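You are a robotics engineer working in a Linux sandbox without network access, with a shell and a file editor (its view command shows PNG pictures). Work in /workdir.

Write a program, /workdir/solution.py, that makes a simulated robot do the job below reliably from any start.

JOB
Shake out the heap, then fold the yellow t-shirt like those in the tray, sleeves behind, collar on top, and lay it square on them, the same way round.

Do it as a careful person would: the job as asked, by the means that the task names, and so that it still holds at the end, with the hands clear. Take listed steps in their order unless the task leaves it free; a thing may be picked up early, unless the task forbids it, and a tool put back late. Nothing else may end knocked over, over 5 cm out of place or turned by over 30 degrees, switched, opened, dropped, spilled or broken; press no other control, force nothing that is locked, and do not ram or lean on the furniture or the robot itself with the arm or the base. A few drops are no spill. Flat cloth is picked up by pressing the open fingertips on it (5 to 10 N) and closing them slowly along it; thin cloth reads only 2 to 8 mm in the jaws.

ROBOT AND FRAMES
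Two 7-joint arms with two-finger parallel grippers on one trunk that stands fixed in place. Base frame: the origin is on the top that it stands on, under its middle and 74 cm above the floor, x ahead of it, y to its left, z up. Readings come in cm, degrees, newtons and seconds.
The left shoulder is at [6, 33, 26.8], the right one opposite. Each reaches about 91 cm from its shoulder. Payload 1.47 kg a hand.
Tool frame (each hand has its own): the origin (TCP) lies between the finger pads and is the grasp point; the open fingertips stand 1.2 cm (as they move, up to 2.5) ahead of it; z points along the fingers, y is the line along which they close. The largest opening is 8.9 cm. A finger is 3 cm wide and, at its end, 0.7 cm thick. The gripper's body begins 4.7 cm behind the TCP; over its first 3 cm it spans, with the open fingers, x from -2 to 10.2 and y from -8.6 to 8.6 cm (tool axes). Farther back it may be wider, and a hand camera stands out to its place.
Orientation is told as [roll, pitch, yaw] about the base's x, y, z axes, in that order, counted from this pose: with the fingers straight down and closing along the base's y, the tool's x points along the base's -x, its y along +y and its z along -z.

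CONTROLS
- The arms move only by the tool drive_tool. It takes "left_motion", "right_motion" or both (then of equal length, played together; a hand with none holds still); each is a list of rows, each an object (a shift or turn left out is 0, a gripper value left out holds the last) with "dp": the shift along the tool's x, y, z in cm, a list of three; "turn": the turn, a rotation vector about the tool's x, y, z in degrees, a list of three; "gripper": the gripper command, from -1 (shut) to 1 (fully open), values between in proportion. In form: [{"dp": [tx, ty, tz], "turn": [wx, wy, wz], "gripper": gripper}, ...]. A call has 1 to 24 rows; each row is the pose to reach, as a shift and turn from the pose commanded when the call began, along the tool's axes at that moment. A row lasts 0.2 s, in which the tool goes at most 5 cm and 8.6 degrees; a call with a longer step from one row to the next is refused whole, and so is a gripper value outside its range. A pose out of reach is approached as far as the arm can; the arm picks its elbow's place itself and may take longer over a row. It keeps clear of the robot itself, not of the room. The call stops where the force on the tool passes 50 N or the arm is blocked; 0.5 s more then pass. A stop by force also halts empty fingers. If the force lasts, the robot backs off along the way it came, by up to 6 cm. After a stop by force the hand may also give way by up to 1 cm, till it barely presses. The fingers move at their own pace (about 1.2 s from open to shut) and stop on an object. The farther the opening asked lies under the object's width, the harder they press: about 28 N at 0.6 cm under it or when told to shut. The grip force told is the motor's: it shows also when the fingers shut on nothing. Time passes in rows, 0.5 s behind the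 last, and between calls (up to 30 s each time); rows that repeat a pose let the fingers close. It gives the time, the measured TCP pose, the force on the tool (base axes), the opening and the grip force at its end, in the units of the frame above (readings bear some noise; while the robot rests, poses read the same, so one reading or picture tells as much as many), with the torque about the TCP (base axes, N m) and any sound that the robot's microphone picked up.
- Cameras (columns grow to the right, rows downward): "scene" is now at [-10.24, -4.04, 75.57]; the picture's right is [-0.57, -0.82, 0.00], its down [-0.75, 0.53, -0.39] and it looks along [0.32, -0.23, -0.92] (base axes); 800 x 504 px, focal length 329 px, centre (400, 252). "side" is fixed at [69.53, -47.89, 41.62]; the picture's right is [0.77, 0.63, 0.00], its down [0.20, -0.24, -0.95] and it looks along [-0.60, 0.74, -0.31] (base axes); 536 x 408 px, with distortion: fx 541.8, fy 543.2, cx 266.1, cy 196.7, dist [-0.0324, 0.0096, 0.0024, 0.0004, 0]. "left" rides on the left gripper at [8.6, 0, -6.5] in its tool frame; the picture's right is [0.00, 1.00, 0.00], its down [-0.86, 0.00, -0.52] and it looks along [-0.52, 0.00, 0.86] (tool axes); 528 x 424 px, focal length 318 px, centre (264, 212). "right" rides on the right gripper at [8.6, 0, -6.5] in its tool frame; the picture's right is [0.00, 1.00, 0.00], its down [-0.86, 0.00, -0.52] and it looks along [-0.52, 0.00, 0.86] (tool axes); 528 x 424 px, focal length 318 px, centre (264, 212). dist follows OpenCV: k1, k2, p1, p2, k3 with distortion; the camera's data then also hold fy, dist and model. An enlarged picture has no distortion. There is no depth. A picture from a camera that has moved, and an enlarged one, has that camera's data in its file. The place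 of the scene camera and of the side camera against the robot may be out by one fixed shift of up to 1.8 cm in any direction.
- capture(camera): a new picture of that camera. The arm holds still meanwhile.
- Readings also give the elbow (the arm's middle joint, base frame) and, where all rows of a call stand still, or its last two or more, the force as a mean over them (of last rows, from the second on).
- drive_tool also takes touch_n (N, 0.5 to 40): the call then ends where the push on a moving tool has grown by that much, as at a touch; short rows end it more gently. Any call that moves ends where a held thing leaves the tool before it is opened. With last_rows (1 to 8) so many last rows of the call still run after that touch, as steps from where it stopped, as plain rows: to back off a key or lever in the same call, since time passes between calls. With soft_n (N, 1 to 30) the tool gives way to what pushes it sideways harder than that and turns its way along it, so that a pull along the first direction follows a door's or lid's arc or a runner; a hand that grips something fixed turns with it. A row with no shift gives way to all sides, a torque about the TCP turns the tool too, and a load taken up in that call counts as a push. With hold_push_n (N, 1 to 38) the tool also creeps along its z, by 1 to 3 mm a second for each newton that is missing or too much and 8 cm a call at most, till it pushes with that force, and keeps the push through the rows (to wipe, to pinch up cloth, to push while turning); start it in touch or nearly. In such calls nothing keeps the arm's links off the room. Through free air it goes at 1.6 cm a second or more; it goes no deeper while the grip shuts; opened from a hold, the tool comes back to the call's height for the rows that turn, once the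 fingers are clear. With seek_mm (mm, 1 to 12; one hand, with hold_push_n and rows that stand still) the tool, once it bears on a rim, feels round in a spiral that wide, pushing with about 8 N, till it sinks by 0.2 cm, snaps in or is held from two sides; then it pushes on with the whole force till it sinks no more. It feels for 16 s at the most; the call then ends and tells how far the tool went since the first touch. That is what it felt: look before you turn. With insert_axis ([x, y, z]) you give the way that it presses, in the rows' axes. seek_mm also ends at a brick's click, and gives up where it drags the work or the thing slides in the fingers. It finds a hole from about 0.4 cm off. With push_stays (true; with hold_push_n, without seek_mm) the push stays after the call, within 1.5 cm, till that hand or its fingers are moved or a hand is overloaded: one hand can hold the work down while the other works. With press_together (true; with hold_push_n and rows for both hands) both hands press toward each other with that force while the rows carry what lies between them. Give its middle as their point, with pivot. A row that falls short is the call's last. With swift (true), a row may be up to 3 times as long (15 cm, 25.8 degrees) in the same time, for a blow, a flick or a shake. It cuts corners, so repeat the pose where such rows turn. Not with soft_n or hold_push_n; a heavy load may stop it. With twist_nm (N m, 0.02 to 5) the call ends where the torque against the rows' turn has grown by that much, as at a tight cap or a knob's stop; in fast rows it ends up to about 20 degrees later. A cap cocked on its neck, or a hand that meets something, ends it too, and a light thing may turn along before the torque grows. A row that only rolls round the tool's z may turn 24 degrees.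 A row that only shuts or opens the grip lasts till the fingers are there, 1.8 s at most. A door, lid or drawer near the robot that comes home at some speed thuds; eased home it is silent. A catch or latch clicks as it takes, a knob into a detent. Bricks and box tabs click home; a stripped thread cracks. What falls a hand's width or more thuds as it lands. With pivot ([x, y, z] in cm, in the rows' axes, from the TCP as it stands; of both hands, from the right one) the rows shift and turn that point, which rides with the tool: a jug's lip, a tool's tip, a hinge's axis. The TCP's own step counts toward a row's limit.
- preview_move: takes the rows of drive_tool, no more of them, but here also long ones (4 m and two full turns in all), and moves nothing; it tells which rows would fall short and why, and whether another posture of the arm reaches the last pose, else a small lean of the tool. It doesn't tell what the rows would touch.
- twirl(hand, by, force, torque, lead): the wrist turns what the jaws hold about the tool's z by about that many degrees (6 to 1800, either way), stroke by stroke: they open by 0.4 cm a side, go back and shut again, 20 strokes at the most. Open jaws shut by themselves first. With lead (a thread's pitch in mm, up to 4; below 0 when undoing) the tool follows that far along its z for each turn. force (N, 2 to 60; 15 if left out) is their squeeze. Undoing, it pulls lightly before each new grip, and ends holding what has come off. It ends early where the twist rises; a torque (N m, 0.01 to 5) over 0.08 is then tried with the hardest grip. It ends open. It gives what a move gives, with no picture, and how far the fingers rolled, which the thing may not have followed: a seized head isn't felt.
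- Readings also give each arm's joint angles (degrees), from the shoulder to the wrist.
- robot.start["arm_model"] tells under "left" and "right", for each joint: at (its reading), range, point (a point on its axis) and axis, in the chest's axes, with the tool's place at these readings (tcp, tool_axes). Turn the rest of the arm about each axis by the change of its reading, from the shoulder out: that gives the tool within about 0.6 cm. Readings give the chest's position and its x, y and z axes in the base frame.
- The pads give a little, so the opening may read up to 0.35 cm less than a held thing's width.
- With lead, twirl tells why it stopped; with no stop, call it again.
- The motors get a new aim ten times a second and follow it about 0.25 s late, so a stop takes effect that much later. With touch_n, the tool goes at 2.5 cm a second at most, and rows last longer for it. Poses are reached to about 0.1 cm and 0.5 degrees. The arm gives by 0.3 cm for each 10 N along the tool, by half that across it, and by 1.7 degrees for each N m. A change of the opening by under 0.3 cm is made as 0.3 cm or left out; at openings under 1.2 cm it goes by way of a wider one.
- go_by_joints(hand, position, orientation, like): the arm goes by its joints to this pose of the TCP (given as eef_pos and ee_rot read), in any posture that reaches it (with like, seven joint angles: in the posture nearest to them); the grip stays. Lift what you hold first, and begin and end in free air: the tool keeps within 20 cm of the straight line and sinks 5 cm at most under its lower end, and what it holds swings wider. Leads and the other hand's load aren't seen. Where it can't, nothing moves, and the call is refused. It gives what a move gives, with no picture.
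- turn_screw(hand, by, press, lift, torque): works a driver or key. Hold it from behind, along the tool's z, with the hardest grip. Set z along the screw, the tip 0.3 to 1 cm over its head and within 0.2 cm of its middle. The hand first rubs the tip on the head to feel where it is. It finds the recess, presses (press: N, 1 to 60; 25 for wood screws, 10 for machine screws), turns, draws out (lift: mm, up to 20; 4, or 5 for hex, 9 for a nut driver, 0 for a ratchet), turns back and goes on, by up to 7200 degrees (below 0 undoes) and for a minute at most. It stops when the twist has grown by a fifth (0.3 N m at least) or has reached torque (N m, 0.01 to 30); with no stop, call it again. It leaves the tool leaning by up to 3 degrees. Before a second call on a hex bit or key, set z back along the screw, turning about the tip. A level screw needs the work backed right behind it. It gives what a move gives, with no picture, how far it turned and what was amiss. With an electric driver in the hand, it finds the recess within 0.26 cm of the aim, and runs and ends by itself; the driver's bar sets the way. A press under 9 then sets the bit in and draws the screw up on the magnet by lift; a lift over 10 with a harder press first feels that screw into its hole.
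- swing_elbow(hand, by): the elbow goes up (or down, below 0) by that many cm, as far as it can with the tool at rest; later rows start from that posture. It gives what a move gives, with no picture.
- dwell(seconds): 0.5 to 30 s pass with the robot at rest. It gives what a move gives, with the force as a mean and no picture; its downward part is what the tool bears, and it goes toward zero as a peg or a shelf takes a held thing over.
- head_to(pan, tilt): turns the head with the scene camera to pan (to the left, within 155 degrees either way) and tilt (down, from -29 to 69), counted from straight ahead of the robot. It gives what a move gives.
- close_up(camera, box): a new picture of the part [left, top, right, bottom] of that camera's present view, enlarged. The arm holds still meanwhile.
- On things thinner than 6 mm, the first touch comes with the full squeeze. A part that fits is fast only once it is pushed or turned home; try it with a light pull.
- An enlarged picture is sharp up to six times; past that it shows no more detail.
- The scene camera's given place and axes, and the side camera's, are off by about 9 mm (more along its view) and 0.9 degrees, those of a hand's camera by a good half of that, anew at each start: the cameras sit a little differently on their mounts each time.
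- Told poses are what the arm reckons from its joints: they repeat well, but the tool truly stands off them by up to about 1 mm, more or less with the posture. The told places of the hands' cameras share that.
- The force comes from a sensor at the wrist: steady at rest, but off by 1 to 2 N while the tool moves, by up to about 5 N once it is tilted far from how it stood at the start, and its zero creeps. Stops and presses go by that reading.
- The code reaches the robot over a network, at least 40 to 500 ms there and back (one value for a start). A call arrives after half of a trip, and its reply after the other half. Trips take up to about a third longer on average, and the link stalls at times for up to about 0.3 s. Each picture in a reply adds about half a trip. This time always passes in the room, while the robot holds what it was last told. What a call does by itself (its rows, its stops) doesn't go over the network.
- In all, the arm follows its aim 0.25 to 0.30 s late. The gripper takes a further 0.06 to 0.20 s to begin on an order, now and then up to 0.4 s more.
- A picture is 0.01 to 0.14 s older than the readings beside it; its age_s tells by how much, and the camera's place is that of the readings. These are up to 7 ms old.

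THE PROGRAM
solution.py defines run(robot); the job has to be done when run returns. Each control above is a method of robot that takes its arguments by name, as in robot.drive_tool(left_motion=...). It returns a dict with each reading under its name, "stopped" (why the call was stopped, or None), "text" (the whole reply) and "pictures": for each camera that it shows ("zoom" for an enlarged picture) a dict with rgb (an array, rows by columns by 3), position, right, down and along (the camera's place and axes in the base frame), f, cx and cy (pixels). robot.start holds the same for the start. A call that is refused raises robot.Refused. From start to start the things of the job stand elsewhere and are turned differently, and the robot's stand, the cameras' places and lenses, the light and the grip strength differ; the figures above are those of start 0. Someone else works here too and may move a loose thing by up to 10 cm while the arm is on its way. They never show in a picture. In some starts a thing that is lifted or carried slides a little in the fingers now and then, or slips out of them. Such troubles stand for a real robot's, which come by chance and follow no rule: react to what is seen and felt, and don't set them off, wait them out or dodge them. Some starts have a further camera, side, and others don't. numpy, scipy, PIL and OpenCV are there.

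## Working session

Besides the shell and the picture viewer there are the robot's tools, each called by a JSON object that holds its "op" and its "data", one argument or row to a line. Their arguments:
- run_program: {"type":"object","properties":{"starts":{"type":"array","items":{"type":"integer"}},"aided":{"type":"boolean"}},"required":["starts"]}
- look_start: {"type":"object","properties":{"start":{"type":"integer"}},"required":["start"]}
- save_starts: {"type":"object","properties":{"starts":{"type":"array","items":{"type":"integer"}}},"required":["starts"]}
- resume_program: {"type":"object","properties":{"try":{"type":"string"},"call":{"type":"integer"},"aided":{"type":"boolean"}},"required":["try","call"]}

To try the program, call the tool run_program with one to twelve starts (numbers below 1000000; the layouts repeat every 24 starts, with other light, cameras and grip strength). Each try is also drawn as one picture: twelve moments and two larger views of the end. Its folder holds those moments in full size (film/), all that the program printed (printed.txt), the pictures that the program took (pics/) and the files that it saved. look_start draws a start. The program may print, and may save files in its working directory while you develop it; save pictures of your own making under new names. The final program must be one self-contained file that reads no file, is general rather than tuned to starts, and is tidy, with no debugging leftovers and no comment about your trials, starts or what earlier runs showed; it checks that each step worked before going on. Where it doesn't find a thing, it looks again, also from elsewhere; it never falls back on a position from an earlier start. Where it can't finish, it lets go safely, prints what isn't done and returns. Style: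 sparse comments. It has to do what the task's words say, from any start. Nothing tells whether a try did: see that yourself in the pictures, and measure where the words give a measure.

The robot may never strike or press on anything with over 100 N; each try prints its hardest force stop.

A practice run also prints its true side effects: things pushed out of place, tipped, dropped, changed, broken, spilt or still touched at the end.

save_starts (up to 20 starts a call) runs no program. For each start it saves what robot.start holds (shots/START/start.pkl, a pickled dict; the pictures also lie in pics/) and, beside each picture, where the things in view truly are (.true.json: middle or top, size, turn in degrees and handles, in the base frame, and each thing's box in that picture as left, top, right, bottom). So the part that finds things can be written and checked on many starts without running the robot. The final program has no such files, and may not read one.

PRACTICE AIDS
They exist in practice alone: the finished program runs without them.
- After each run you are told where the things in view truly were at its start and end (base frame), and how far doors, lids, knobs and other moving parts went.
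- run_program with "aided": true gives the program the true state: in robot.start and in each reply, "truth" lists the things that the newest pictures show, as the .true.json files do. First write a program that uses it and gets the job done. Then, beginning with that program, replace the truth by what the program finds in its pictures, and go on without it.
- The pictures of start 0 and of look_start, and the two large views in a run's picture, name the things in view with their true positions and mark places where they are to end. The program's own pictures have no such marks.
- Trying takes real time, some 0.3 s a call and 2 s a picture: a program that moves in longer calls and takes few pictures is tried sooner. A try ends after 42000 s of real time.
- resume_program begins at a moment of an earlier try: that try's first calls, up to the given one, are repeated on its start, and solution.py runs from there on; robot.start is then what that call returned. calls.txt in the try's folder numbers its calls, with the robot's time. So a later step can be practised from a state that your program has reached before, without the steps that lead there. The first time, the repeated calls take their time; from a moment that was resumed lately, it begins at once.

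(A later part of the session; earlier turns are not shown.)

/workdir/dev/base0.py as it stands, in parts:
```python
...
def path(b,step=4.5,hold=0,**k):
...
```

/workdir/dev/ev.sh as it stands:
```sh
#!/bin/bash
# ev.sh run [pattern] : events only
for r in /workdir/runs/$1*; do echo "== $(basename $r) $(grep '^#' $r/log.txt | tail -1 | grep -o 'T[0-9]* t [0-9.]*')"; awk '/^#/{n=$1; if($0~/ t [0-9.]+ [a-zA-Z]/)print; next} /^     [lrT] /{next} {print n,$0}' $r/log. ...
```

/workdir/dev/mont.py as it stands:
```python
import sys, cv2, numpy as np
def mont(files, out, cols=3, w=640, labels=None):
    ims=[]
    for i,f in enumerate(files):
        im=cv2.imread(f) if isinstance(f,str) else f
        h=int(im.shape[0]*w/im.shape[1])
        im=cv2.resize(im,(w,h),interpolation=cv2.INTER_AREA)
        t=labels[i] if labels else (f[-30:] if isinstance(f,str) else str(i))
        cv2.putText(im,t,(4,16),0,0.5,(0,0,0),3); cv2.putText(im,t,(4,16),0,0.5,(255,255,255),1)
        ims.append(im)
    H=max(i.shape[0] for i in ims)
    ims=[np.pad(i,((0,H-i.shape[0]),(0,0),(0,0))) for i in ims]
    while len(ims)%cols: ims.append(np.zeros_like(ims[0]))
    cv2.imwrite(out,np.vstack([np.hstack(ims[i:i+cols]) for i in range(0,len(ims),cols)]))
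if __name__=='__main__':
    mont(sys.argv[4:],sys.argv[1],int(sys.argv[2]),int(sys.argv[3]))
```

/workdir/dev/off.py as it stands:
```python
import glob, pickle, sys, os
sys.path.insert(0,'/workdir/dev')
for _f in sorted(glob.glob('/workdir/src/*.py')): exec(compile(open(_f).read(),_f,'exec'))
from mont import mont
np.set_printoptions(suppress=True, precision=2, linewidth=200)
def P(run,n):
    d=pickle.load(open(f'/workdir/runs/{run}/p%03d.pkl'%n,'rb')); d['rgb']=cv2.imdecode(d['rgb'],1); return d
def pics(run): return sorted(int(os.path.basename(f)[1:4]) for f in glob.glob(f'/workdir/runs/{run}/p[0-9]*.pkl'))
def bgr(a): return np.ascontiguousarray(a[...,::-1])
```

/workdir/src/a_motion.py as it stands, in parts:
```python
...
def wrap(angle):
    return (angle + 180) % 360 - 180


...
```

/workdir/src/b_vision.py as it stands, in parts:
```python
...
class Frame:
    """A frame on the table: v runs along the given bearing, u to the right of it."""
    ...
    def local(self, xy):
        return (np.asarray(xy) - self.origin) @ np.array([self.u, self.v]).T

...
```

```bash
cd /workdir && dev/ev.sh 030_ "edges|Starting|Trying|packet \[|END|TIME|leant|not neatly|is folded" 230 | grep -v "^#[0-9]* !" | head -150
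```

```text
== 030_start15 T7239 t 475.7
#135 packet [-44.7 9. ] 179.26 [22.9 43.4] 0.77
#142 Trying again: the cloth is not in the fingers.
#150 packet [-44.9 9.3] 178.88 [23.6 42.9] 0.76
#163 packet [-56.6 7.3] 175.73 [21.7 22. ] 0.82
#163 Starting over: the shirt has lost its shape.
#279 Trying again: the way is out of reach.
#328 TIME
#329 END [('yellow t-shirt', [-46.2, 10.8, 0.5], [[-55.6, 31.8, 0.9], [-65.5, 0.6, 1.0], [-23.8, -1.5, 1.3], [-23.3, 23.3, 0.4]], 2.9), ('folded green t-shirt', [-28.6, -23.0, 3.6], None, None)]
== 030_start16 T4574 t 296.6
#135 packet [-46. 7.5] -168.89 [19. 43.5] 0.94
#149 packet [-57.2 5.3] -169.05 [19.1 21.8] 0.93
#155 packet [-57.2 5.3] -169.07 [19.1 21.8] 0.93
#171 edges [ 1.5 0.2 -0.7 1.2] 4.41 [19. 24.2] 0.87
#172 END [('yellow t-shirt', [-23.9, -22.4, 6.2], [[-32.1, -11.1, 4.0], [-33.2, -30.0, 6.9], [-16.3, -32.5, 8.0], [-14.5, -11.7, 5.0]], 8.8), ('folded green t-shirt', [-23.1, -21.0, 3.6], None, None)]
#188 The shirt is folded and lies on the pile.
#189 END [('yellow t-shirt', [-23.9, -22.3, 6.0], [[-31.4, -10.3, 4.2], [-32.8, -31.0, 6.2], [-16.8, -33.2, 6.8], [-14.5, -11.5, 4.9]], 8.0), ('folded green t-shirt', [-23.1, -21.0, 3.6], None, None)]
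== 030_start18 T5162 t 431.8
#111 packet [41.1 0.1] 3.14 [20.1 43.7] 0.93
#126 packet [52.5 0.4] 5.71 [20.5 22.5] 0.91
#130 packet [52.5 0.4] 5.72 [20.5 22.6] 0.91
#145 edges [0.9 1.4 1.2 3.1] 1.78 [21.7 27. ] 0.84
#146 END [('yellow t-shirt', [45.0, -33.4, 6.0], [[32.7, -41.8, 4.4], [52.4, -43.6, 8.5], [54.5, -24.9, 8.6], [33.3, -23.0, 4.3]], 9.3), ('folded green t-shirt', [43.8, -33.0, 3.6], None, None)]
#162 Starting over: the shirt does not lie square on the pile.
#170 Trying again: the cloth is out of reach.
#178 Trying again: the cloth is out of reach.
#186 Trying again: the fingers met something above the cloth.
#197 Trying again: the fingers met something above the cloth.
#208 Trying again: the cloth is out of reach.
#216 Trying again: the cloth is out of reach.
#224 Trying again: the fingers met something above the cloth.
#235 Trying again: the fingers met something above the cloth.
#246 Trying again: the cloth is out of reach.
#254 Trying again: the fingers met something above the cloth.
#265 Trying again: the cloth is out of reach.
#265 Starting over: a step failed again and again.
#273 Trying again: the fingers met something above the cloth.
#284 Trying again: the cloth is out of reach.
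#292 Trying again: the cloth is out of reach.
#301 Trying again: the cloth is not in the fingers.
#312 Trying again: the cloth is out of reach.
#320 Trying again: the fingers met something above the cloth.
#331 Trying again: the cloth is out of reach.
#339 Trying again: the fingers met something above the cloth.
#350 Trying again: the cloth is out of reach.
#359 Trying again: the cloth is not in the fingers.
#370 Trying again: the fingers met something above the cloth.
#373 Starting over: a step failed again and again.
#381 Trying again: the fingers met something above the cloth.
#392 Trying again: the cloth is out of reach.
#400 Trying again: the cloth is out of reach.
#408 Trying again: the fingers met something above the cloth.
#419 Trying again: the cloth is out of reach.
#427 Trying again: the fingers met something above the cloth.
#438 Trying again: the fingers met something above the cloth.
#449 Trying again: the cloth is out of reach.
#457 Trying again: the fingers met something above the cloth.
#468 Trying again: the fingers met something above the cloth.
#479 Trying again: the cloth is out of reach.
#479 Starting over: a step failed again and again.
#479 The shirt is not neatly folded on the pile: the shirt would not fold neatly.
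#480 END [('yellow t-shirt', [43.7, -31.8, 5.8], [[30.6, -38.7, 4.2], [50.8, -43.1, 6.7], [55.3, -24.8, 6.5], [33.2, -20.1, 4.3]], 8.1), ('folded green t-shirt', [42.6, -31.2, 3.6], None, None)]
== 030_start23 T4799 t 323.5
#136 packet [-46.5 9.5] 196.45 [20.1 43.4] 0.91
#149 packet [-58. 5.6] -168.87 [20.2 22.1] 0.91
#155 packet [-58. 5.6] -168.86 [20.2 22.2] 0.90
#171 edges [ 1.8 -0.2 0.2 1.2] 2.13 [20.7 23.7] 0.84
#172 END [('yellow t-shirt', [-28.2, -20.0, 6.3], [[-26.3, -5.6, 5.0], [-40.7, -14.1, 4.7], [-32.0, -32.7, 6.3], [-15.6, -23.1, 7.0]], 8.6), ('folded green t-shirt', [-28.8, -19.2, 3.6], None, None)]
#188 The shirt is folded and lies on the pile.
#189 END [('yellow t-shirt', [-28.1, -20.0, 6.0], [[-26.2, -5.5, 4.8], [-40.7, -13.8, 5.0], [-31.1, -33.2, 5.8], [-15.4, -23.7, 6.3]], 8.4), ('folded green t-shirt', [-28.8, -19.2, 3.6], None, None)]
== 030_start24 T7270 t 525.0
#55 Trying again: the cloth is not in the fingers.
#79 Trying again: the cloth is not in the fingers.
#107 Trying again: the cloth is not in the fingers.
#184 Trying again: the cloth is not in the fingers.
#197 Trying again: the cloth is out of reach.
#205 Trying again: the cloth is out of reach.
#214 Trying again: the cloth is not in the fingers.
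#325 TIME
#326 END [('yellow t-shirt', [-46.5, 20.7, 0.5], [[-24.3, 37.1, 0.7], [-61.1, 38.2, 0.4], [-60.9, 3.6, 1.5], [-24.9, 5.2, 1.4]], 3.3), ('folded green t-shirt', [-31.0, -20.8, 3.6], None, None)]
== 030_start27 T4466 t 287.4
#104 packet [40.8 4.2] -3.05 [19.2 43.6] 0.94
#119 packet [51.9 3.7] -3.67 [19.4 22.4] 0.93
#123 packet [51.9 3.7] -3.69 [19.5 22.4] 0.93
#138 edges [0.2 0.8 0.6 2.3] -1.44 [19.8 26.3] 0.87
#139 END [('yellow t-shirt', [46.3, -29.1, 6.0], [[32.2, -32.4, 4.6], [51.6, -40.7, 7.5], [58.0, -24.6, 6.2], [40.8, -15.8, 4.8]], 8.3), ('folded green t-shirt', [45.3, -28.8, 3.6], None, None)]
#155 The shirt is folded and lies on the pile.
#156 END [('yellow t-shirt', [46.3, -29.1, 5.8], [[32.1, -32.5, 4.6], [51.7, -41.2, 6.6], [58.5, -24.6, 5.4], [40.8, -15.8, 4.9]], 7.8), ('folded green t-shirt', [45.3, -28.8, 3.6], None, None)]
== 030_start32 T7842 t 621.8
#135 packet [-44.6 5.9] 184.69 [19.7 43.4] 0.92
#148 packet [-55.8 4.8] -175.45 [19.1 22.3] 0.93
#154 packet [-55.8 4.8] -175.42 [19.2 22.3] 0.92
#170 edges [1.6 2.2 0.5 0.8] 7.50 [20.7 24.6] 0.83
#171 END [('yellow t-shirt', [-19.5, -24.4, 6.0], [[-14.3, -11.4, 5.4], [-31.1, -15.4, 4.4], [-26.5, -35.4, 7.3], [-10.0, -32.0, 8.1]], 8.4), ('folded green t-shirt', [-19.6, -21.9, 3.6], None, None)]
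#187 Starting over: the shirt does not lie square on the pile.
#204 Trying again: the cloth is out of reach.
#215 Trying again: the fingers met something above the cloth.
#236 Trying again: the cloth is out of reach.
#249 Trying again: stopped in row 6 (right hand): the held thing left the tool; the commanded pose is now the measured one.
#262 Trying again: the cloth is not in the fingers.
#276 Trying again: the fingers met something above the cloth.
#290 Trying again: the fingers met something above the cloth.
#305 Trying again: the cloth is not in the fingers.
#319 Trying again: the fingers met something above the cloth.
#334 Trying again: the fingers met something above the cloth.
#350 Trying again: the cloth is not in the fingers.
#353 Starting over: a step failed again and again.
#447 TIME
#448 END [('yellow t-shirt', [-52.2, 11.5, 0.6], [[-34.0, 28.1, 0.9], [-65.4, 35.5, 1.7], [-58.6, -10.9, 1.5], [-32.2, -3.5, 0.2]], 2.6), ('folded green t-shirt', [-20.1, -22.8, 3.6], None, None)]
== 030_start36 T7265 t 405.4
#138 packet [-45. 4.9] 186.43 [22. 43.6] 0.79
#151 packet [-56. 1.2] -178.32 [20.9 22.4] 0.85
#157 packet [-56. 1.2] -178.39 [20.9 22.4] 0.85
#173 edges [1.8 1.5 1.2 0.9] 6.61 [21.5 24.8] 0.80
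#174 END [('yellow t-shirt', [-16.2, -26.3, 6.1], [[-10.4, -12.9, 5.7], [-26.8, -15.7, 3.6], [-22.7, -36.5, 7.0], [-6.9, -34.2, 7.1]], 8.8), ('folded green t-shirt', [-16.1, -24.0, 3.6], None, None)]
#190 Starting over: the shirt does not lie square on the pile.
#203 Trying again: stopped in row 3 (right hand): the held thing left the tool; the commanded pose is now the measured one.
#217 Trying again: the fingers met something above the cloth.
#261 Trying again: the cloth is out of reach.
#308 Trying again: the cloth is out of reach.
#349 Trying again: the cloth is out of reach.
#390 Trying again: the cloth is out of reach.
#390 TIME
#391 END [('yellow t-shirt', [-14.9, -25.1, 5.9], [[-8.2, -11.6, 4.9], [-26.4, -15.7, 4.2], [-21.0, -36.6, 6.2], [-5.9, -34.3, 6.4]], 8.5), ('folded green t-shirt', [-15.8, -23.5, 3.6], None, None)]
== 030_start44 T4208 t 262.6
#108 packet [41.1 3.1] -3.82 [19.4 43.6] 0.93
#124 packet [52.2 2.4] -4.97 [19.8 22.7] 0.91
#128 packet [52.2 2.4] -5.02 [19.8 22.7] 0.91
#143 edges [ 0.1 0.6 -0.1 1.8] 361.71 [20.2 25. ] 0.86
#144 END [('yellow t-shirt', [41.3, -29.4, 6.2], [[27.6, -25.7, 5.4], [33.4, -42.2, 4.4], [53.0, -33.9, 6.7], [45.2, -16.6, 7.2]], 8.8), ('folded green t-shirt', [40.1, -29.8, 3.6], None, None)]
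#160 The shirt is folded and lies on the pile.
#161 END [('yellow t-shirt', [41.3, -29.4, 6.0], [[27.6, -25.7, 5.4], [33.4, -42.3, 4.2], [53.8, -33.7, 5.6], [45.6, -16.5, 6.7]], 8.2), ('folded green t-shirt', [40.1, -29.8, 3.6], None, None)]
== 030_start46 T4772 t 262.1
#124 packet [48.2 11.3] -6.23 [18.6 43.9] 0.95
#137 packet [59.4 10. ] -6.05 [19. 22.5] 0.91
#141 packet [59.4 10. ] -6.08 [19. 22.5] 0.91
#156 edges [ 1.4 1. -0.2 1.6] 0.73 [19.7 25.6] 0.86
#157 END [('yellow t-shirt', [31.1, -23.5, 6.2], [[35.2, -9.5, 5.6], [19.4, -14.8, 3.8], [25.8, -34.0, 6.4], [41.9, -30.6, 7.0]], 8.6), ('folded green t-shirt', [31.4, -22.1, 3.6], None, None)]
#173 The shirt is folded and lies on the pile.
#174 END [('yellow t-shirt', [31.1, -23.5, 6.0], [[35.2, -9.4, 5.5], [19.5, -14.8, 3.9], [25.7, -34.3, 5.7], [42.0, -31.3, 6.0]], 8.4), ('folded green t-shirt', [31.4, -22.1, 3.6], None, None)]
== 030_start57 T7223 t 636.3
#110 packet [49.2 4.7] -5.77 [18.9 43.7] 0.93
#125 packet [59.9 3.9] -4.77 [19. 22.6] 0.91
#129 packet [59.9 3.9] -4.82 [19. 22.7] 0.91
#144 edges [0.1 1.5 0.2 3.5] -1.37 [19.1 27.8] 0.90
#145 END [('yellow t-shirt', [54.7, -27.9, 6.1], [[39.8, -30.6, 4.1], [60.3, -39.3, 7.3], [66.7, -23.5, 8.1], [47.9, -14.7, 4.3]], 8.8), ('folded green t-shirt', [54.1, -27.3, 3.6], None, None)]
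#161 Starting over: the shirt does not lie square on the pile.
#175 Trying again: the fingers met something above the cloth.
#186 Trying again: the cloth is out of reach.
#200 Trying again: the fingers met something above the cloth.
```

```bash
cd /workdir && cat dev/se.py; cat dev/sh.py; ls runs/030_start57 runs/030_start57/pics | head -60
```

```text
# se.py cols width run:idx,idx ... : the SEE pictures (by order) with chosen grips and true corners
exec(open('/workdir/dev/off.py').read())
import re
def sees(r):
    L=[]
    for l in open(f'/workdir/runs/{r}/log.txt'):
        if l[0]=='#': n=int(l.split()[0][1:])
        if l.startswith('SEE'): L.append([n,None])
        if l.startswith('cuff '): L[-1][1]=[float(x) for x in re.findall(r'-?\d+\.?\d*',l.split('array')[1])]
    return L
if __name__=='__main__':
  ims=[];lab=[]
  for a in sys.argv[3:]:
    rr,ix=a.split(':',1)
    for r in ([rr] if '_' in rr else sorted((os.path.basename(x) for x in glob.glob(f'/workdir/runs/{rr}_*')),key=lambda x:int(x[9:]))):
        L=sees(r)
        for n,g in (eval(f'L[{ix}]') if ':' in ix else [L[int(i)] for i in ix.split(',') if int(i)<len(L)]):
            p=P(r,n); v=View(p,*p['fix']); im=bgr(p['rgb']); px=lambda q:tuple(int(x) for x in v.project(q))
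            if g: cv2.circle(im,px(lifted(g,.6)),9,(0,0,255),3)
            for t in p['truth'] or []:
                if 'yellow' in t['name'] and os.environ.get('T'):
                    for q,c in zip(t['own_corners'],('h1','h2','c1','c2')): cv2.circle(im,px(q),4,(255,0,0),-1); cv2.putText(im,c,px(q),0,.9,(255,0,0),2)
            ims.append(im); lab.append(f'{r[9:]} #{n}')
  mont(ims,'/workdir/view/a.jpg',int(sys.argv[1]),int(sys.argv[2]),lab); print(len(ims))
# sh.py cols width run:n,n run:n  (f prefix = film index)
exec(open('/workdir/dev/off.py').read())
ims=[];lab=[]
for a in sys.argv[3:]:
    r,ns=a.split(':')
    for n in ns.split(','):
        if n[0]=='f': ims.append(sorted(glob.glob(f'/workdir/runs/{r}/film/*'))[int(n[1:])])
        else: n=int(n); n=pics(r)[n] if n<0 else n; ims.append(bgr(P(r,n)['rgb']))
        lab.append(f'{r} {n}')
mont(ims,'/workdir/view/a.jpg',int(sys.argv[1]),int(sys.argv[2]),lab)
runs/030_start57:
calls.txt
film
film.png
log.txt
p003.pkl
p004.pkl
p005.pkl
p007.pkl
p008.pkl
p009.pkl
p011.pkl
p012.pkl
p013.pkl
p017.pkl
p018.pkl
p019.pkl
p020.pkl
p023.pkl
p025.pkl
p030.pkl
p031.pkl
p034.pkl
p036.pkl
p049.pkl
p050.pkl
p054.pkl
p055.pkl
p058.pkl
p060.pkl
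p069.pkl
p070.pkl
p071.pkl
p072.pkl
p075.pkl
p077.pkl
p081.pkl
p082.pkl
p088.pkl
p089.pkl
p098.pkl
p100.pkl
p107.pkl
p108.pkl
p109.pkl
p110.pkl
p113.pkl
p115.pkl
p124.pkl
p125.pkl
p126.pkl
p127.pkl
p128.pkl
p129.pkl
p132.pkl
p134.pkl
p143.pkl
p144.pkl
p148.pkl
p160.pkl
```

```bash
cd /workdir && python3 dev/sh.py 3 640 030_start57:144 030_start18:145 030_start27:138 030_start44:143 030_start46:156 030_start16:171 030_start23:171 030_start32:170 030_start36:173; dev/ev.sh 030_start6 "edges|Starting|Trying|packet \[|END|TIME|leant|not neatly|is folded" 230; grep -c leant runs/030_*/log.txt
```

```text
== 030_start6 T4937 t 331.8
#135 packet [-44.7 5.6] 187.59 [19. 43.7] 0.93
#148 packet [-56. 4.] 190.67 [18.9 22.5] 0.91
#154 packet [-56. 4.] 190.63 [19. 22.6] 0.91
#170 edges [0.5 1.1 0.3 0.7] 1.43 [19.9 24.6] 0.85
#171 END [('yellow t-shirt', [-26.6, -25.1, 6.1], [[-23.9, -10.1, 4.3], [-38.0, -17.0, 5.4], [-32.9, -35.7, 5.4], [-16.3, -31.8, 7.8]], 9.0), ('folded green t-shirt', [-27.1, -23.2, 3.6], None, None)]
#187 The shirt is folded and lies on the pile.
#188 END [('yellow t-shirt', [-26.6, -25.1, 5.9], [[-20.3, -12.1, 4.9], [-38.1, -16.9, 5.3], [-32.7, -36.4, 6.4], [-16.6, -32.7, 6.6]], 8.2), ('folded green t-shirt', [-27.1, -23.2, 3.6], None, None)]
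runs/030_start15/log.txt:0
runs/030_start16/log.txt:0
runs/030_start18/log.txt:0
runs/030_start23/log.txt:0
runs/030_start24/log.txt:0
runs/030_start27/log.txt:0
runs/030_start32/log.txt:0
runs/030_start36/log.txt:0
runs/030_start44/log.txt:0
runs/030_start46/log.txt:0
runs/030_start57/log.txt:0
runs/030_start6/log.txt:0
```

View /workdir/view/a.jpg

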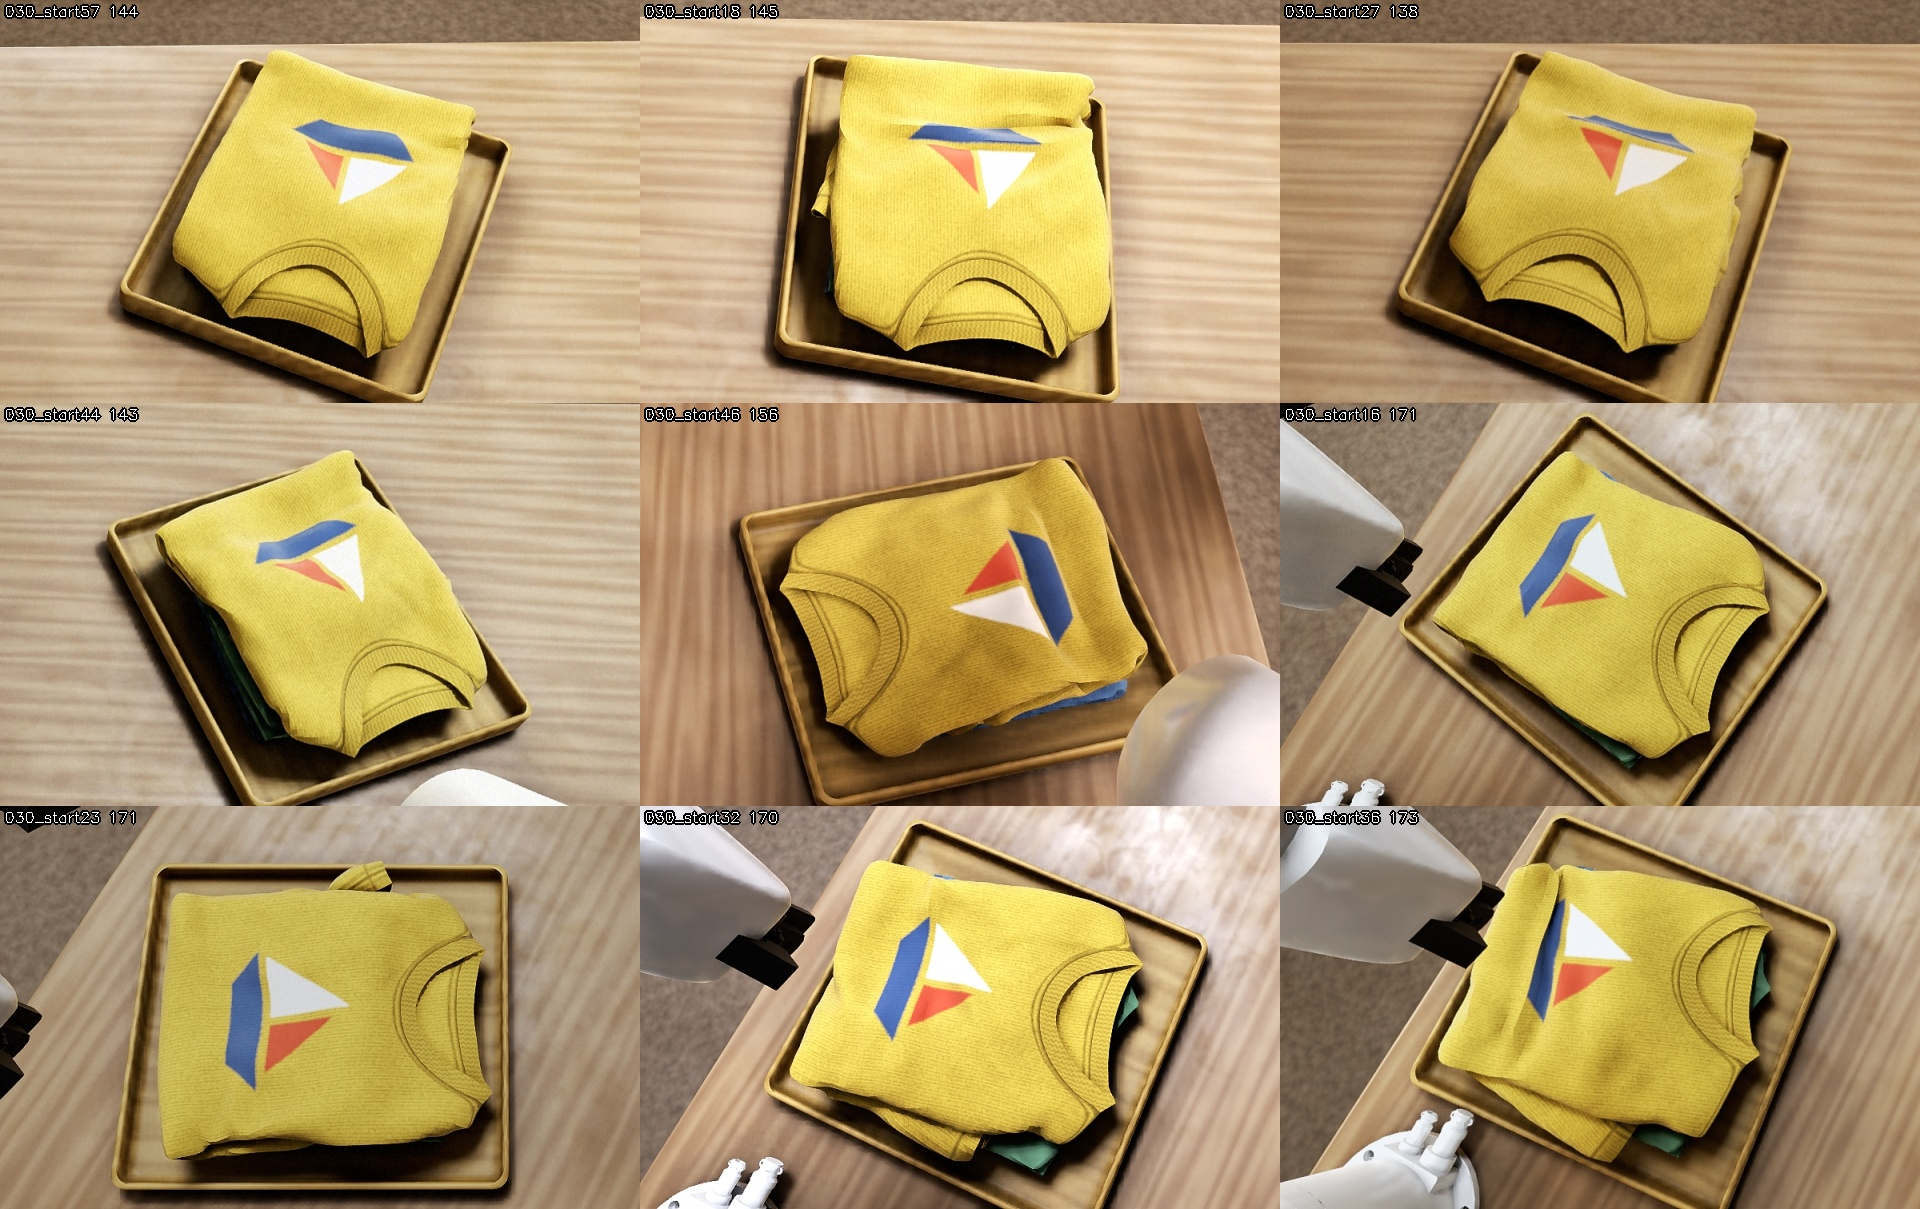

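```bash
cd /workdir && for r in 57 18 27 44 46 16 23 32 36 6; do echo $r $(grep -n "capture.*left" runs/030_start$r/log.txt | head -1 | cut -c1-60); done
```

```text
57 370:#148 capture [] {'camera': 'left'} T4237 t None
18 371:#149 capture [] {'camera': 'left'} T3506 t None
27 358:#142 capture [] {'camera': 'left'} T4157 t None
44 371:#147 capture [] {'camera': 'left'} T3908 t None
46 410:#160 capture [] {'camera': 'left'} T4518 t None
16 402:#175 capture [] {'camera': 'left'} T4246 t None
23 403:#175 capture [] {'camera': 'left'} T4551 t None
32 402:#174 capture [] {'camera': 'left'} T3833 t None
36 406:#177 capture [] {'camera': 'left'} T4096 t None
6 402:#174 capture [] {'camera': 'left'} T4656 t None
```

```bash
cd /workdir && python3 dev/sh.py 3 600 030_start57:148 030_start18:149 030_start27:142 030_start44:147 030_start46:160 030_start16:175 030_start23:175 030_start32:174 030_start36:177
```

```text
(no output)
```

View /workdir/view/a.jpg

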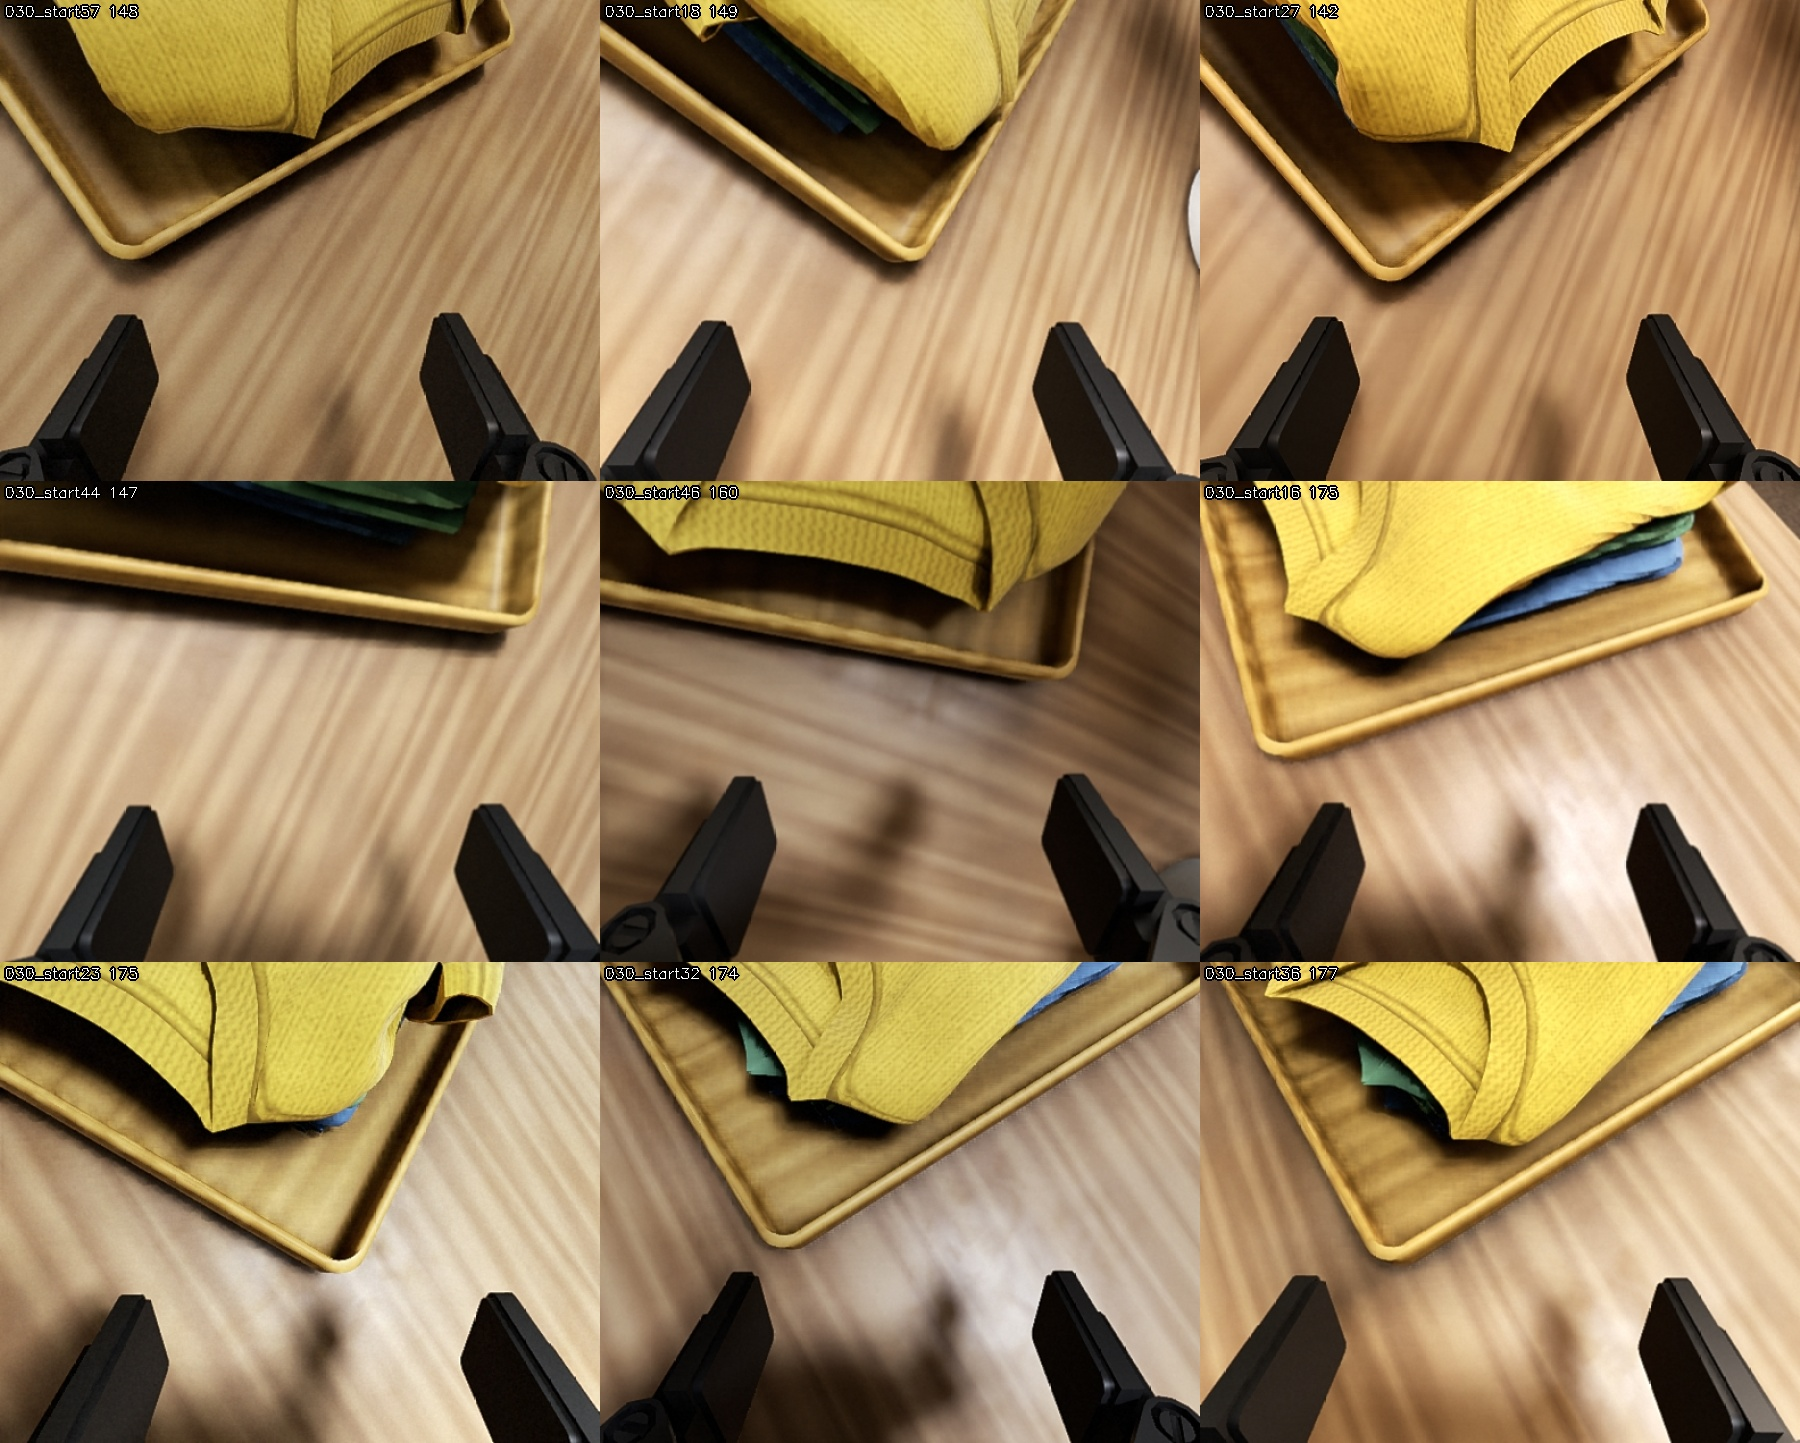

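```bash
cd /workdir && cat dev/off.py | head -40; cat > dev/tr.py <<'E'
exec(open('/workdir/dev/off.py').read())
p=P('030_start57',144)
for t in p['truth']: print(t)
E
python3 dev/tr.py | cut -c1-1500
```

```text
import glob, pickle, sys, os
sys.path.insert(0,'/workdir/dev')
for _f in sorted(glob.glob('/workdir/src/*.py')): exec(compile(open(_f).read(),_f,'exec'))
from mont import mont
np.set_printoptions(suppress=True, precision=2, linewidth=200)
def P(run,n):
    d=pickle.load(open(f'/workdir/runs/{run}/p%03d.pkl'%n,'rb')); d['rgb']=cv2.imdecode(d['rgb'],1); return d
def pics(run): return sorted(int(os.path.basename(f)[1:4]) for f in glob.glob(f'/workdir/runs/{run}/p[0-9]*.pkl'))
def bgr(a): return np.ascontiguousarray(a[...,::-1])
{'name': 'yellow t-shirt', 'centre': [54.7, -27.9, 6.1], 'corners': [[39.8, -30.6, 4.1], [60.3, -39.3, 7.3], [66.7, -23.5, 8.1], [47.9, -14.7, 4.3]], 'top_z': 8.8, 'own_corners': [[47.0, -29.1, 5.1], [51.4, -21.1, 5.1], [49.5, -26.7, 4.8], [46.9, -31.7, 6.1]], 'lies_open': 0.3, 'neck': [42.5, -24.1, 3.6]}
{'name': 'folded green t-shirt', 'centre': [54.1, -27.3, 3.6], 'size': [18.9, 22.9, 2.1], 'yaw': 65.0, 'tilt': 0, 'foot_top_z': [2.6, 4.7]}
{'name': 'folded blue t-shirt', 'centre': [54.3, -28.2, 1.5], 'size': [18.9, 22.9, 2.1], 'yaw': 63.0, 'tilt': 0, 'foot_top_z': [0.3, 2.7]}
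{'name': 'clothes tray', 'centre': [54.3, -27.7, 1.3], 'size': [29.0, 25.0, 2.5], 'yaw': -26.0, 'tilt': 0, 'foot_top_z': [0.0, 2.5]}
```

```bash
cd /workdir && cat > dev/tr.py <<'E'
# tr.py RUNPREFIX : true packet in the true pile frame at each 'edges' line and the following SEE
exec(open('/workdir/dev/off.py').read())
import re
np.set_printoptions(precision=1)
def rep(r,n,est=None):
    p=P(r,n); T={t['name'].split()[-2]:t for t in p['truth']}
    if 'green' not in T or 'yellow' not in T: return print(r,n,'-')
    g,y=T['green'],T['yellow']; a=g['yaw']+90
    if est is not None: a+=180*round(wrap(est[2]-a)/180)
    F=Frame(g['centre'][:2],a); c=F.local(np.array(y['corners'])[:,:2]); z=np.array(y['corners'])[:,2]
    o=np.lexsort((c[:,0]>0,c[:,1]>0))
    s=' '.join('(%5.1f %5.1f %.1f)'%(*c[i],z[i]) for i in o)
    print(r[9:].rjust(3),n,s,'neck',F.local(y['neck'][:2]),y['neck'][2],'c',F.local(y['centre'][:2]),y['centre'][2],'top',y['top_z'],'own',F.local(np.array(y['own_corners'])[:,:2]).round().astype(int).tolist(), 'est',F.local(est[:2]),round(wrap(est[2]-a),1))
for d in sorted(glob.glob('/workdir/runs/'+sys.argv[1]+'*'),key=lambda x:int(x.split('start')[1])):
    r=os.path.basename(d); st=0; est=None
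    for l in open(d+'/log.txt'):
        if l[0]=='#': n=int(l.split()[0][1:])
        if l.startswith('pile '): est=[float(x) for x in re.findall(r'-?\d+\.?\d*',l)]
        if l.startswith('edges'): rep(r,n,est); st=len(sys.argv)>2
        elif st and l.startswith('SEE'): rep(r,n,est); st=0
E
python3 dev/tr.py 030 1 | cut -c1-260
```

```text
  6 170 ( -8.1 -11.2 5.4) (  9.0 -10.5 7.8) ( -9.5   8.2 5.4) (  5.6  12.2 4.3) neck [ 0.1 11. ] 4.8 c [ 0.1 -2. ] 6.1 top 9.0 own [[-7, 5], [5, 5], [2, 4], [1, 1]] est [0.1 0.2] 0.6
  6 187 ( -8.0 -11.9 6.4) (  8.5 -11.3 6.6) ( -9.6   8.3 5.3) (  8.8   9.6 4.9) neck [-0. 11.] 4.8 c [ 0.1 -2. ] 5.9 top 8.2 own [[-7, 5], [5, 5], [2, 4], [1, 0]] est [0.1 0.2] 0.6
 16 171 ( -8.4 -10.6 6.9) (  8.7 -10.1 8.0) (-10.6   8.2 4.0) (  6.9  10.7 5.0) neck [-2.1 10.7] 4.8 c [-0.5 -1.5] 6.2 top 8.8 own [[-7, 5], [4, 5], [2, 1], [-1, 1]] est [-0.1  0.1] 1.3
 16 188 ( -7.8 -11.5 6.2) (  8.3 -10.9 6.8) (-10.0   9.1 4.2) (  6.8  10.8 4.9) neck [-2.1 10.8] 4.8 c [-0.6 -1.4] 6.0 top 8.0 own [[-7, 5], [4, 6], [2, 1], [-1, 1]] est [-0.1  0.1] 1.3
 18 145 ( -9.1 -10.2 8.5) (  9.7  -9.3 8.6) (-10.4   9.6 4.4) (  8.2  11.9 4.3) neck [-1.8 12. ] 4.2 c [-0.2 -1.2] 6.0 top 9.3 own [[-5, 4], [8, 5], [0, 2], [-4, 1]] est [0.4 0.7] -0.2
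 18 162 ( -9.4 -11.0 6.7) (  9.6 -10.5 6.6) (-10.3   9.6 4.2) (  8.2  11.9 4.3) neck [-1.8 12. ] 4.0 c [-0.2 -1.2] 5.8 top 8.1 own [[-5, 4], [8, 5], [0, 2], [-4, 1]] est [0.4 0.7] -0.2
 23 171 ( -9.0 -10.6 6.3) ( 10.0  -9.5 7.0) ( -8.3   9.9 4.7) (  8.4  11.0 5.0) neck [ 0.5 11.5] 4.7 c [ 0.2 -1. ] 6.3 top 8.6 own [[-10, 5], [6, 6], [3, 1], [-1, 4]] est [ 0.1 -0. ] 0.3
 23 188 ( -8.4 -11.4 5.8) (  9.9 -10.1 6.3) ( -8.2  10.2 5.0) (  8.5  11.0 4.8) neck [ 0.6 11.7] 4.7 c [ 0.3 -1. ] 6.0 top 8.4 own [[-10, 5], [6, 7], [3, 1], [-1, 4]] est [ 0.1 -0. ] 0.3
 27 138 ( -8.3 -10.6 7.5) (  9.0  -9.9 6.2) ( -8.6  10.5 4.6) ( 10.0   9.4 4.8) neck [ 0.3 11.4] 4.7 c [ 0.1 -1. ] 6.0 top 8.3 own [[-6, 6], [5, 6], [-1, 2], [-3, 1]] est [0.2 0.6] 1.0
 27 155 ( -8.7 -10.9 6.6) (  9.2 -10.4 5.4) ( -8.7  10.6 4.6) ( 10.0   9.4 4.9) neck [ 0.3 11.4] 4.8 c [ 0.1 -1. ] 5.8 top 7.8 own [[-6, 6], [5, 6], [-1, 2], [-3, 0]] est [0.2 0.6] 1.0
 32 170 ( -7.6 -13.1 7.3) (  9.1 -10.6 8.1) (-11.1   7.1 4.4) (  5.8  10.2 5.4) neck [-2.7 10. ] 4.8 c [-0.  -2.5] 6.0 top 8.4 own [[-8, 4], [6, 4], [4, 3], [2, 3]] est [0.  0.1] 1.2
 32 187 ( -7.6 -13.5 6.7) (  9.0 -11.0 7.6) (-11.2   7.1 4.4) (  5.1  10.7 5.3) neck [-2.7 10. ] 4.8 c [-0.  -2.5] 5.8 top 7.9 own [[-8, 4], [6, 5], [4, 3], [2, 3]] est [0.  0.1] 1.2
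 36 173 ( -7.7 -11.9 7.0) (  8.3 -11.0 7.1) ( -9.9   9.2 3.6) (  6.6  10.6 5.7) neck [-4.9  9.6] 4.8 c [-0.3 -2.3] 6.1 top 8.8 own [[-8, 3], [8, 5], [4, 5], [-3, 1]] est [-0.1  0.1] 0.9
 36 190 ( -6.6 -13.3 6.2) (  8.2 -11.5 6.7) ( -9.9   9.4 3.1) (  6.6  10.6 5.7) neck [-5.1  9.9] 4.8 c [-0.4 -2.3] 5.9 top 8.2 own [[-8, 3], [8, 5], [4, 6], [-3, 1]] est [-0.1  0.1] 0.9
 44 143 ( -8.5 -10.6 6.7) ( 10.5  -9.5 7.2) ( -9.2  10.7 4.4) (  8.3  10.2 5.4) neck [-1.3 11.9] 4.5 c [-0.1 -1.3] 6.2 top 8.8 own [[-6, 4], [4, 4], [1, 2], [-5, 1]] est [0.5 0.2] 1.8
 44 160 ( -8.6 -11.4 5.6) ( 10.4  -9.9 6.7) ( -9.3  10.7 4.2) (  8.3  10.2 5.4) neck [-1.4 12. ] 4.3 c [-0.1 -1.3] 6.0 top 8.2 own [[-6, 4], [5, 5], [1, 2], [-6, 1]] est [0.5 0.2] 1.8
 46 156 ( -8.3 -10.2 6.4) (  8.1 -10.8 7.0) ( -9.9  10.0 3.8) (  6.7  11.3 5.6) neck [-1.1 12. ] 4.2 c [-0.6 -1.3] 6.2 top 8.6 own [[-6, 7], [2, 3], [-2, 2], [3, 5]] est [-0.1  0.3] 0.8
 46 173 ( -8.5 -10.5 5.7) (  8.1 -11.5 6.0) ( -9.8  10.0 3.9) (  6.8  11.4 5.5) neck [-1.1 12. ] 4.2 c [-0.6 -1.3] 6.0 top 8.4 own [[-6, 7], [2, 3], [-2, 2], [3, 5]] est [-0.1  0.3] 0.8
 57 144 ( -8.3 -10.7 7.3) (  8.8  -9.8 8.1) ( -9.0  11.6 4.1) (  8.8  10.9 4.3) neck [-2.  11.9] 3.6 c [-0.3 -0.8] 6.1 top 8.8 own [[-5, 6], [4, 5], [-1, 4], [-7, 5]] est [0.1 0.9] 1.6
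 57 161 ( -8.3 -11.1 6.5) (  8.5 -10.0 7.2) ( -8.9  11.7 4.2) (  8.9  10.9 4.3) neck [-1.9 11.9] 3.6 c [-0.3 -0.8] 5.8 top 7.9 own [[-5, 6], [5, 5], [-1, 5], [-7, 5]] est [0.1 0.9] 1.6
```

```bash
cd /workdir && ls runs/030_start27/film runs/030_start27/ | grep -v pkl; python3 dev/sh.py 3 640 030_start57:161 030_start18:162 030_start27:155 030_start44:160 030_start46:173 030_start16:188 030_start23:188 030_start32:187 030_start6:187
```

```text
runs/030_start27/:
calls.txt
film
film.png
log.txt
pics
printed.txt
solution.py

runs/030_start27/film:
00_0s.png
01_20s.png
02_40s.png
03_69s.png
04_96s.png
05_124s.png
06_160s.png
07_191s.png
08_215s.png
09_239s.png
10_269s.png
11_288s.png
```

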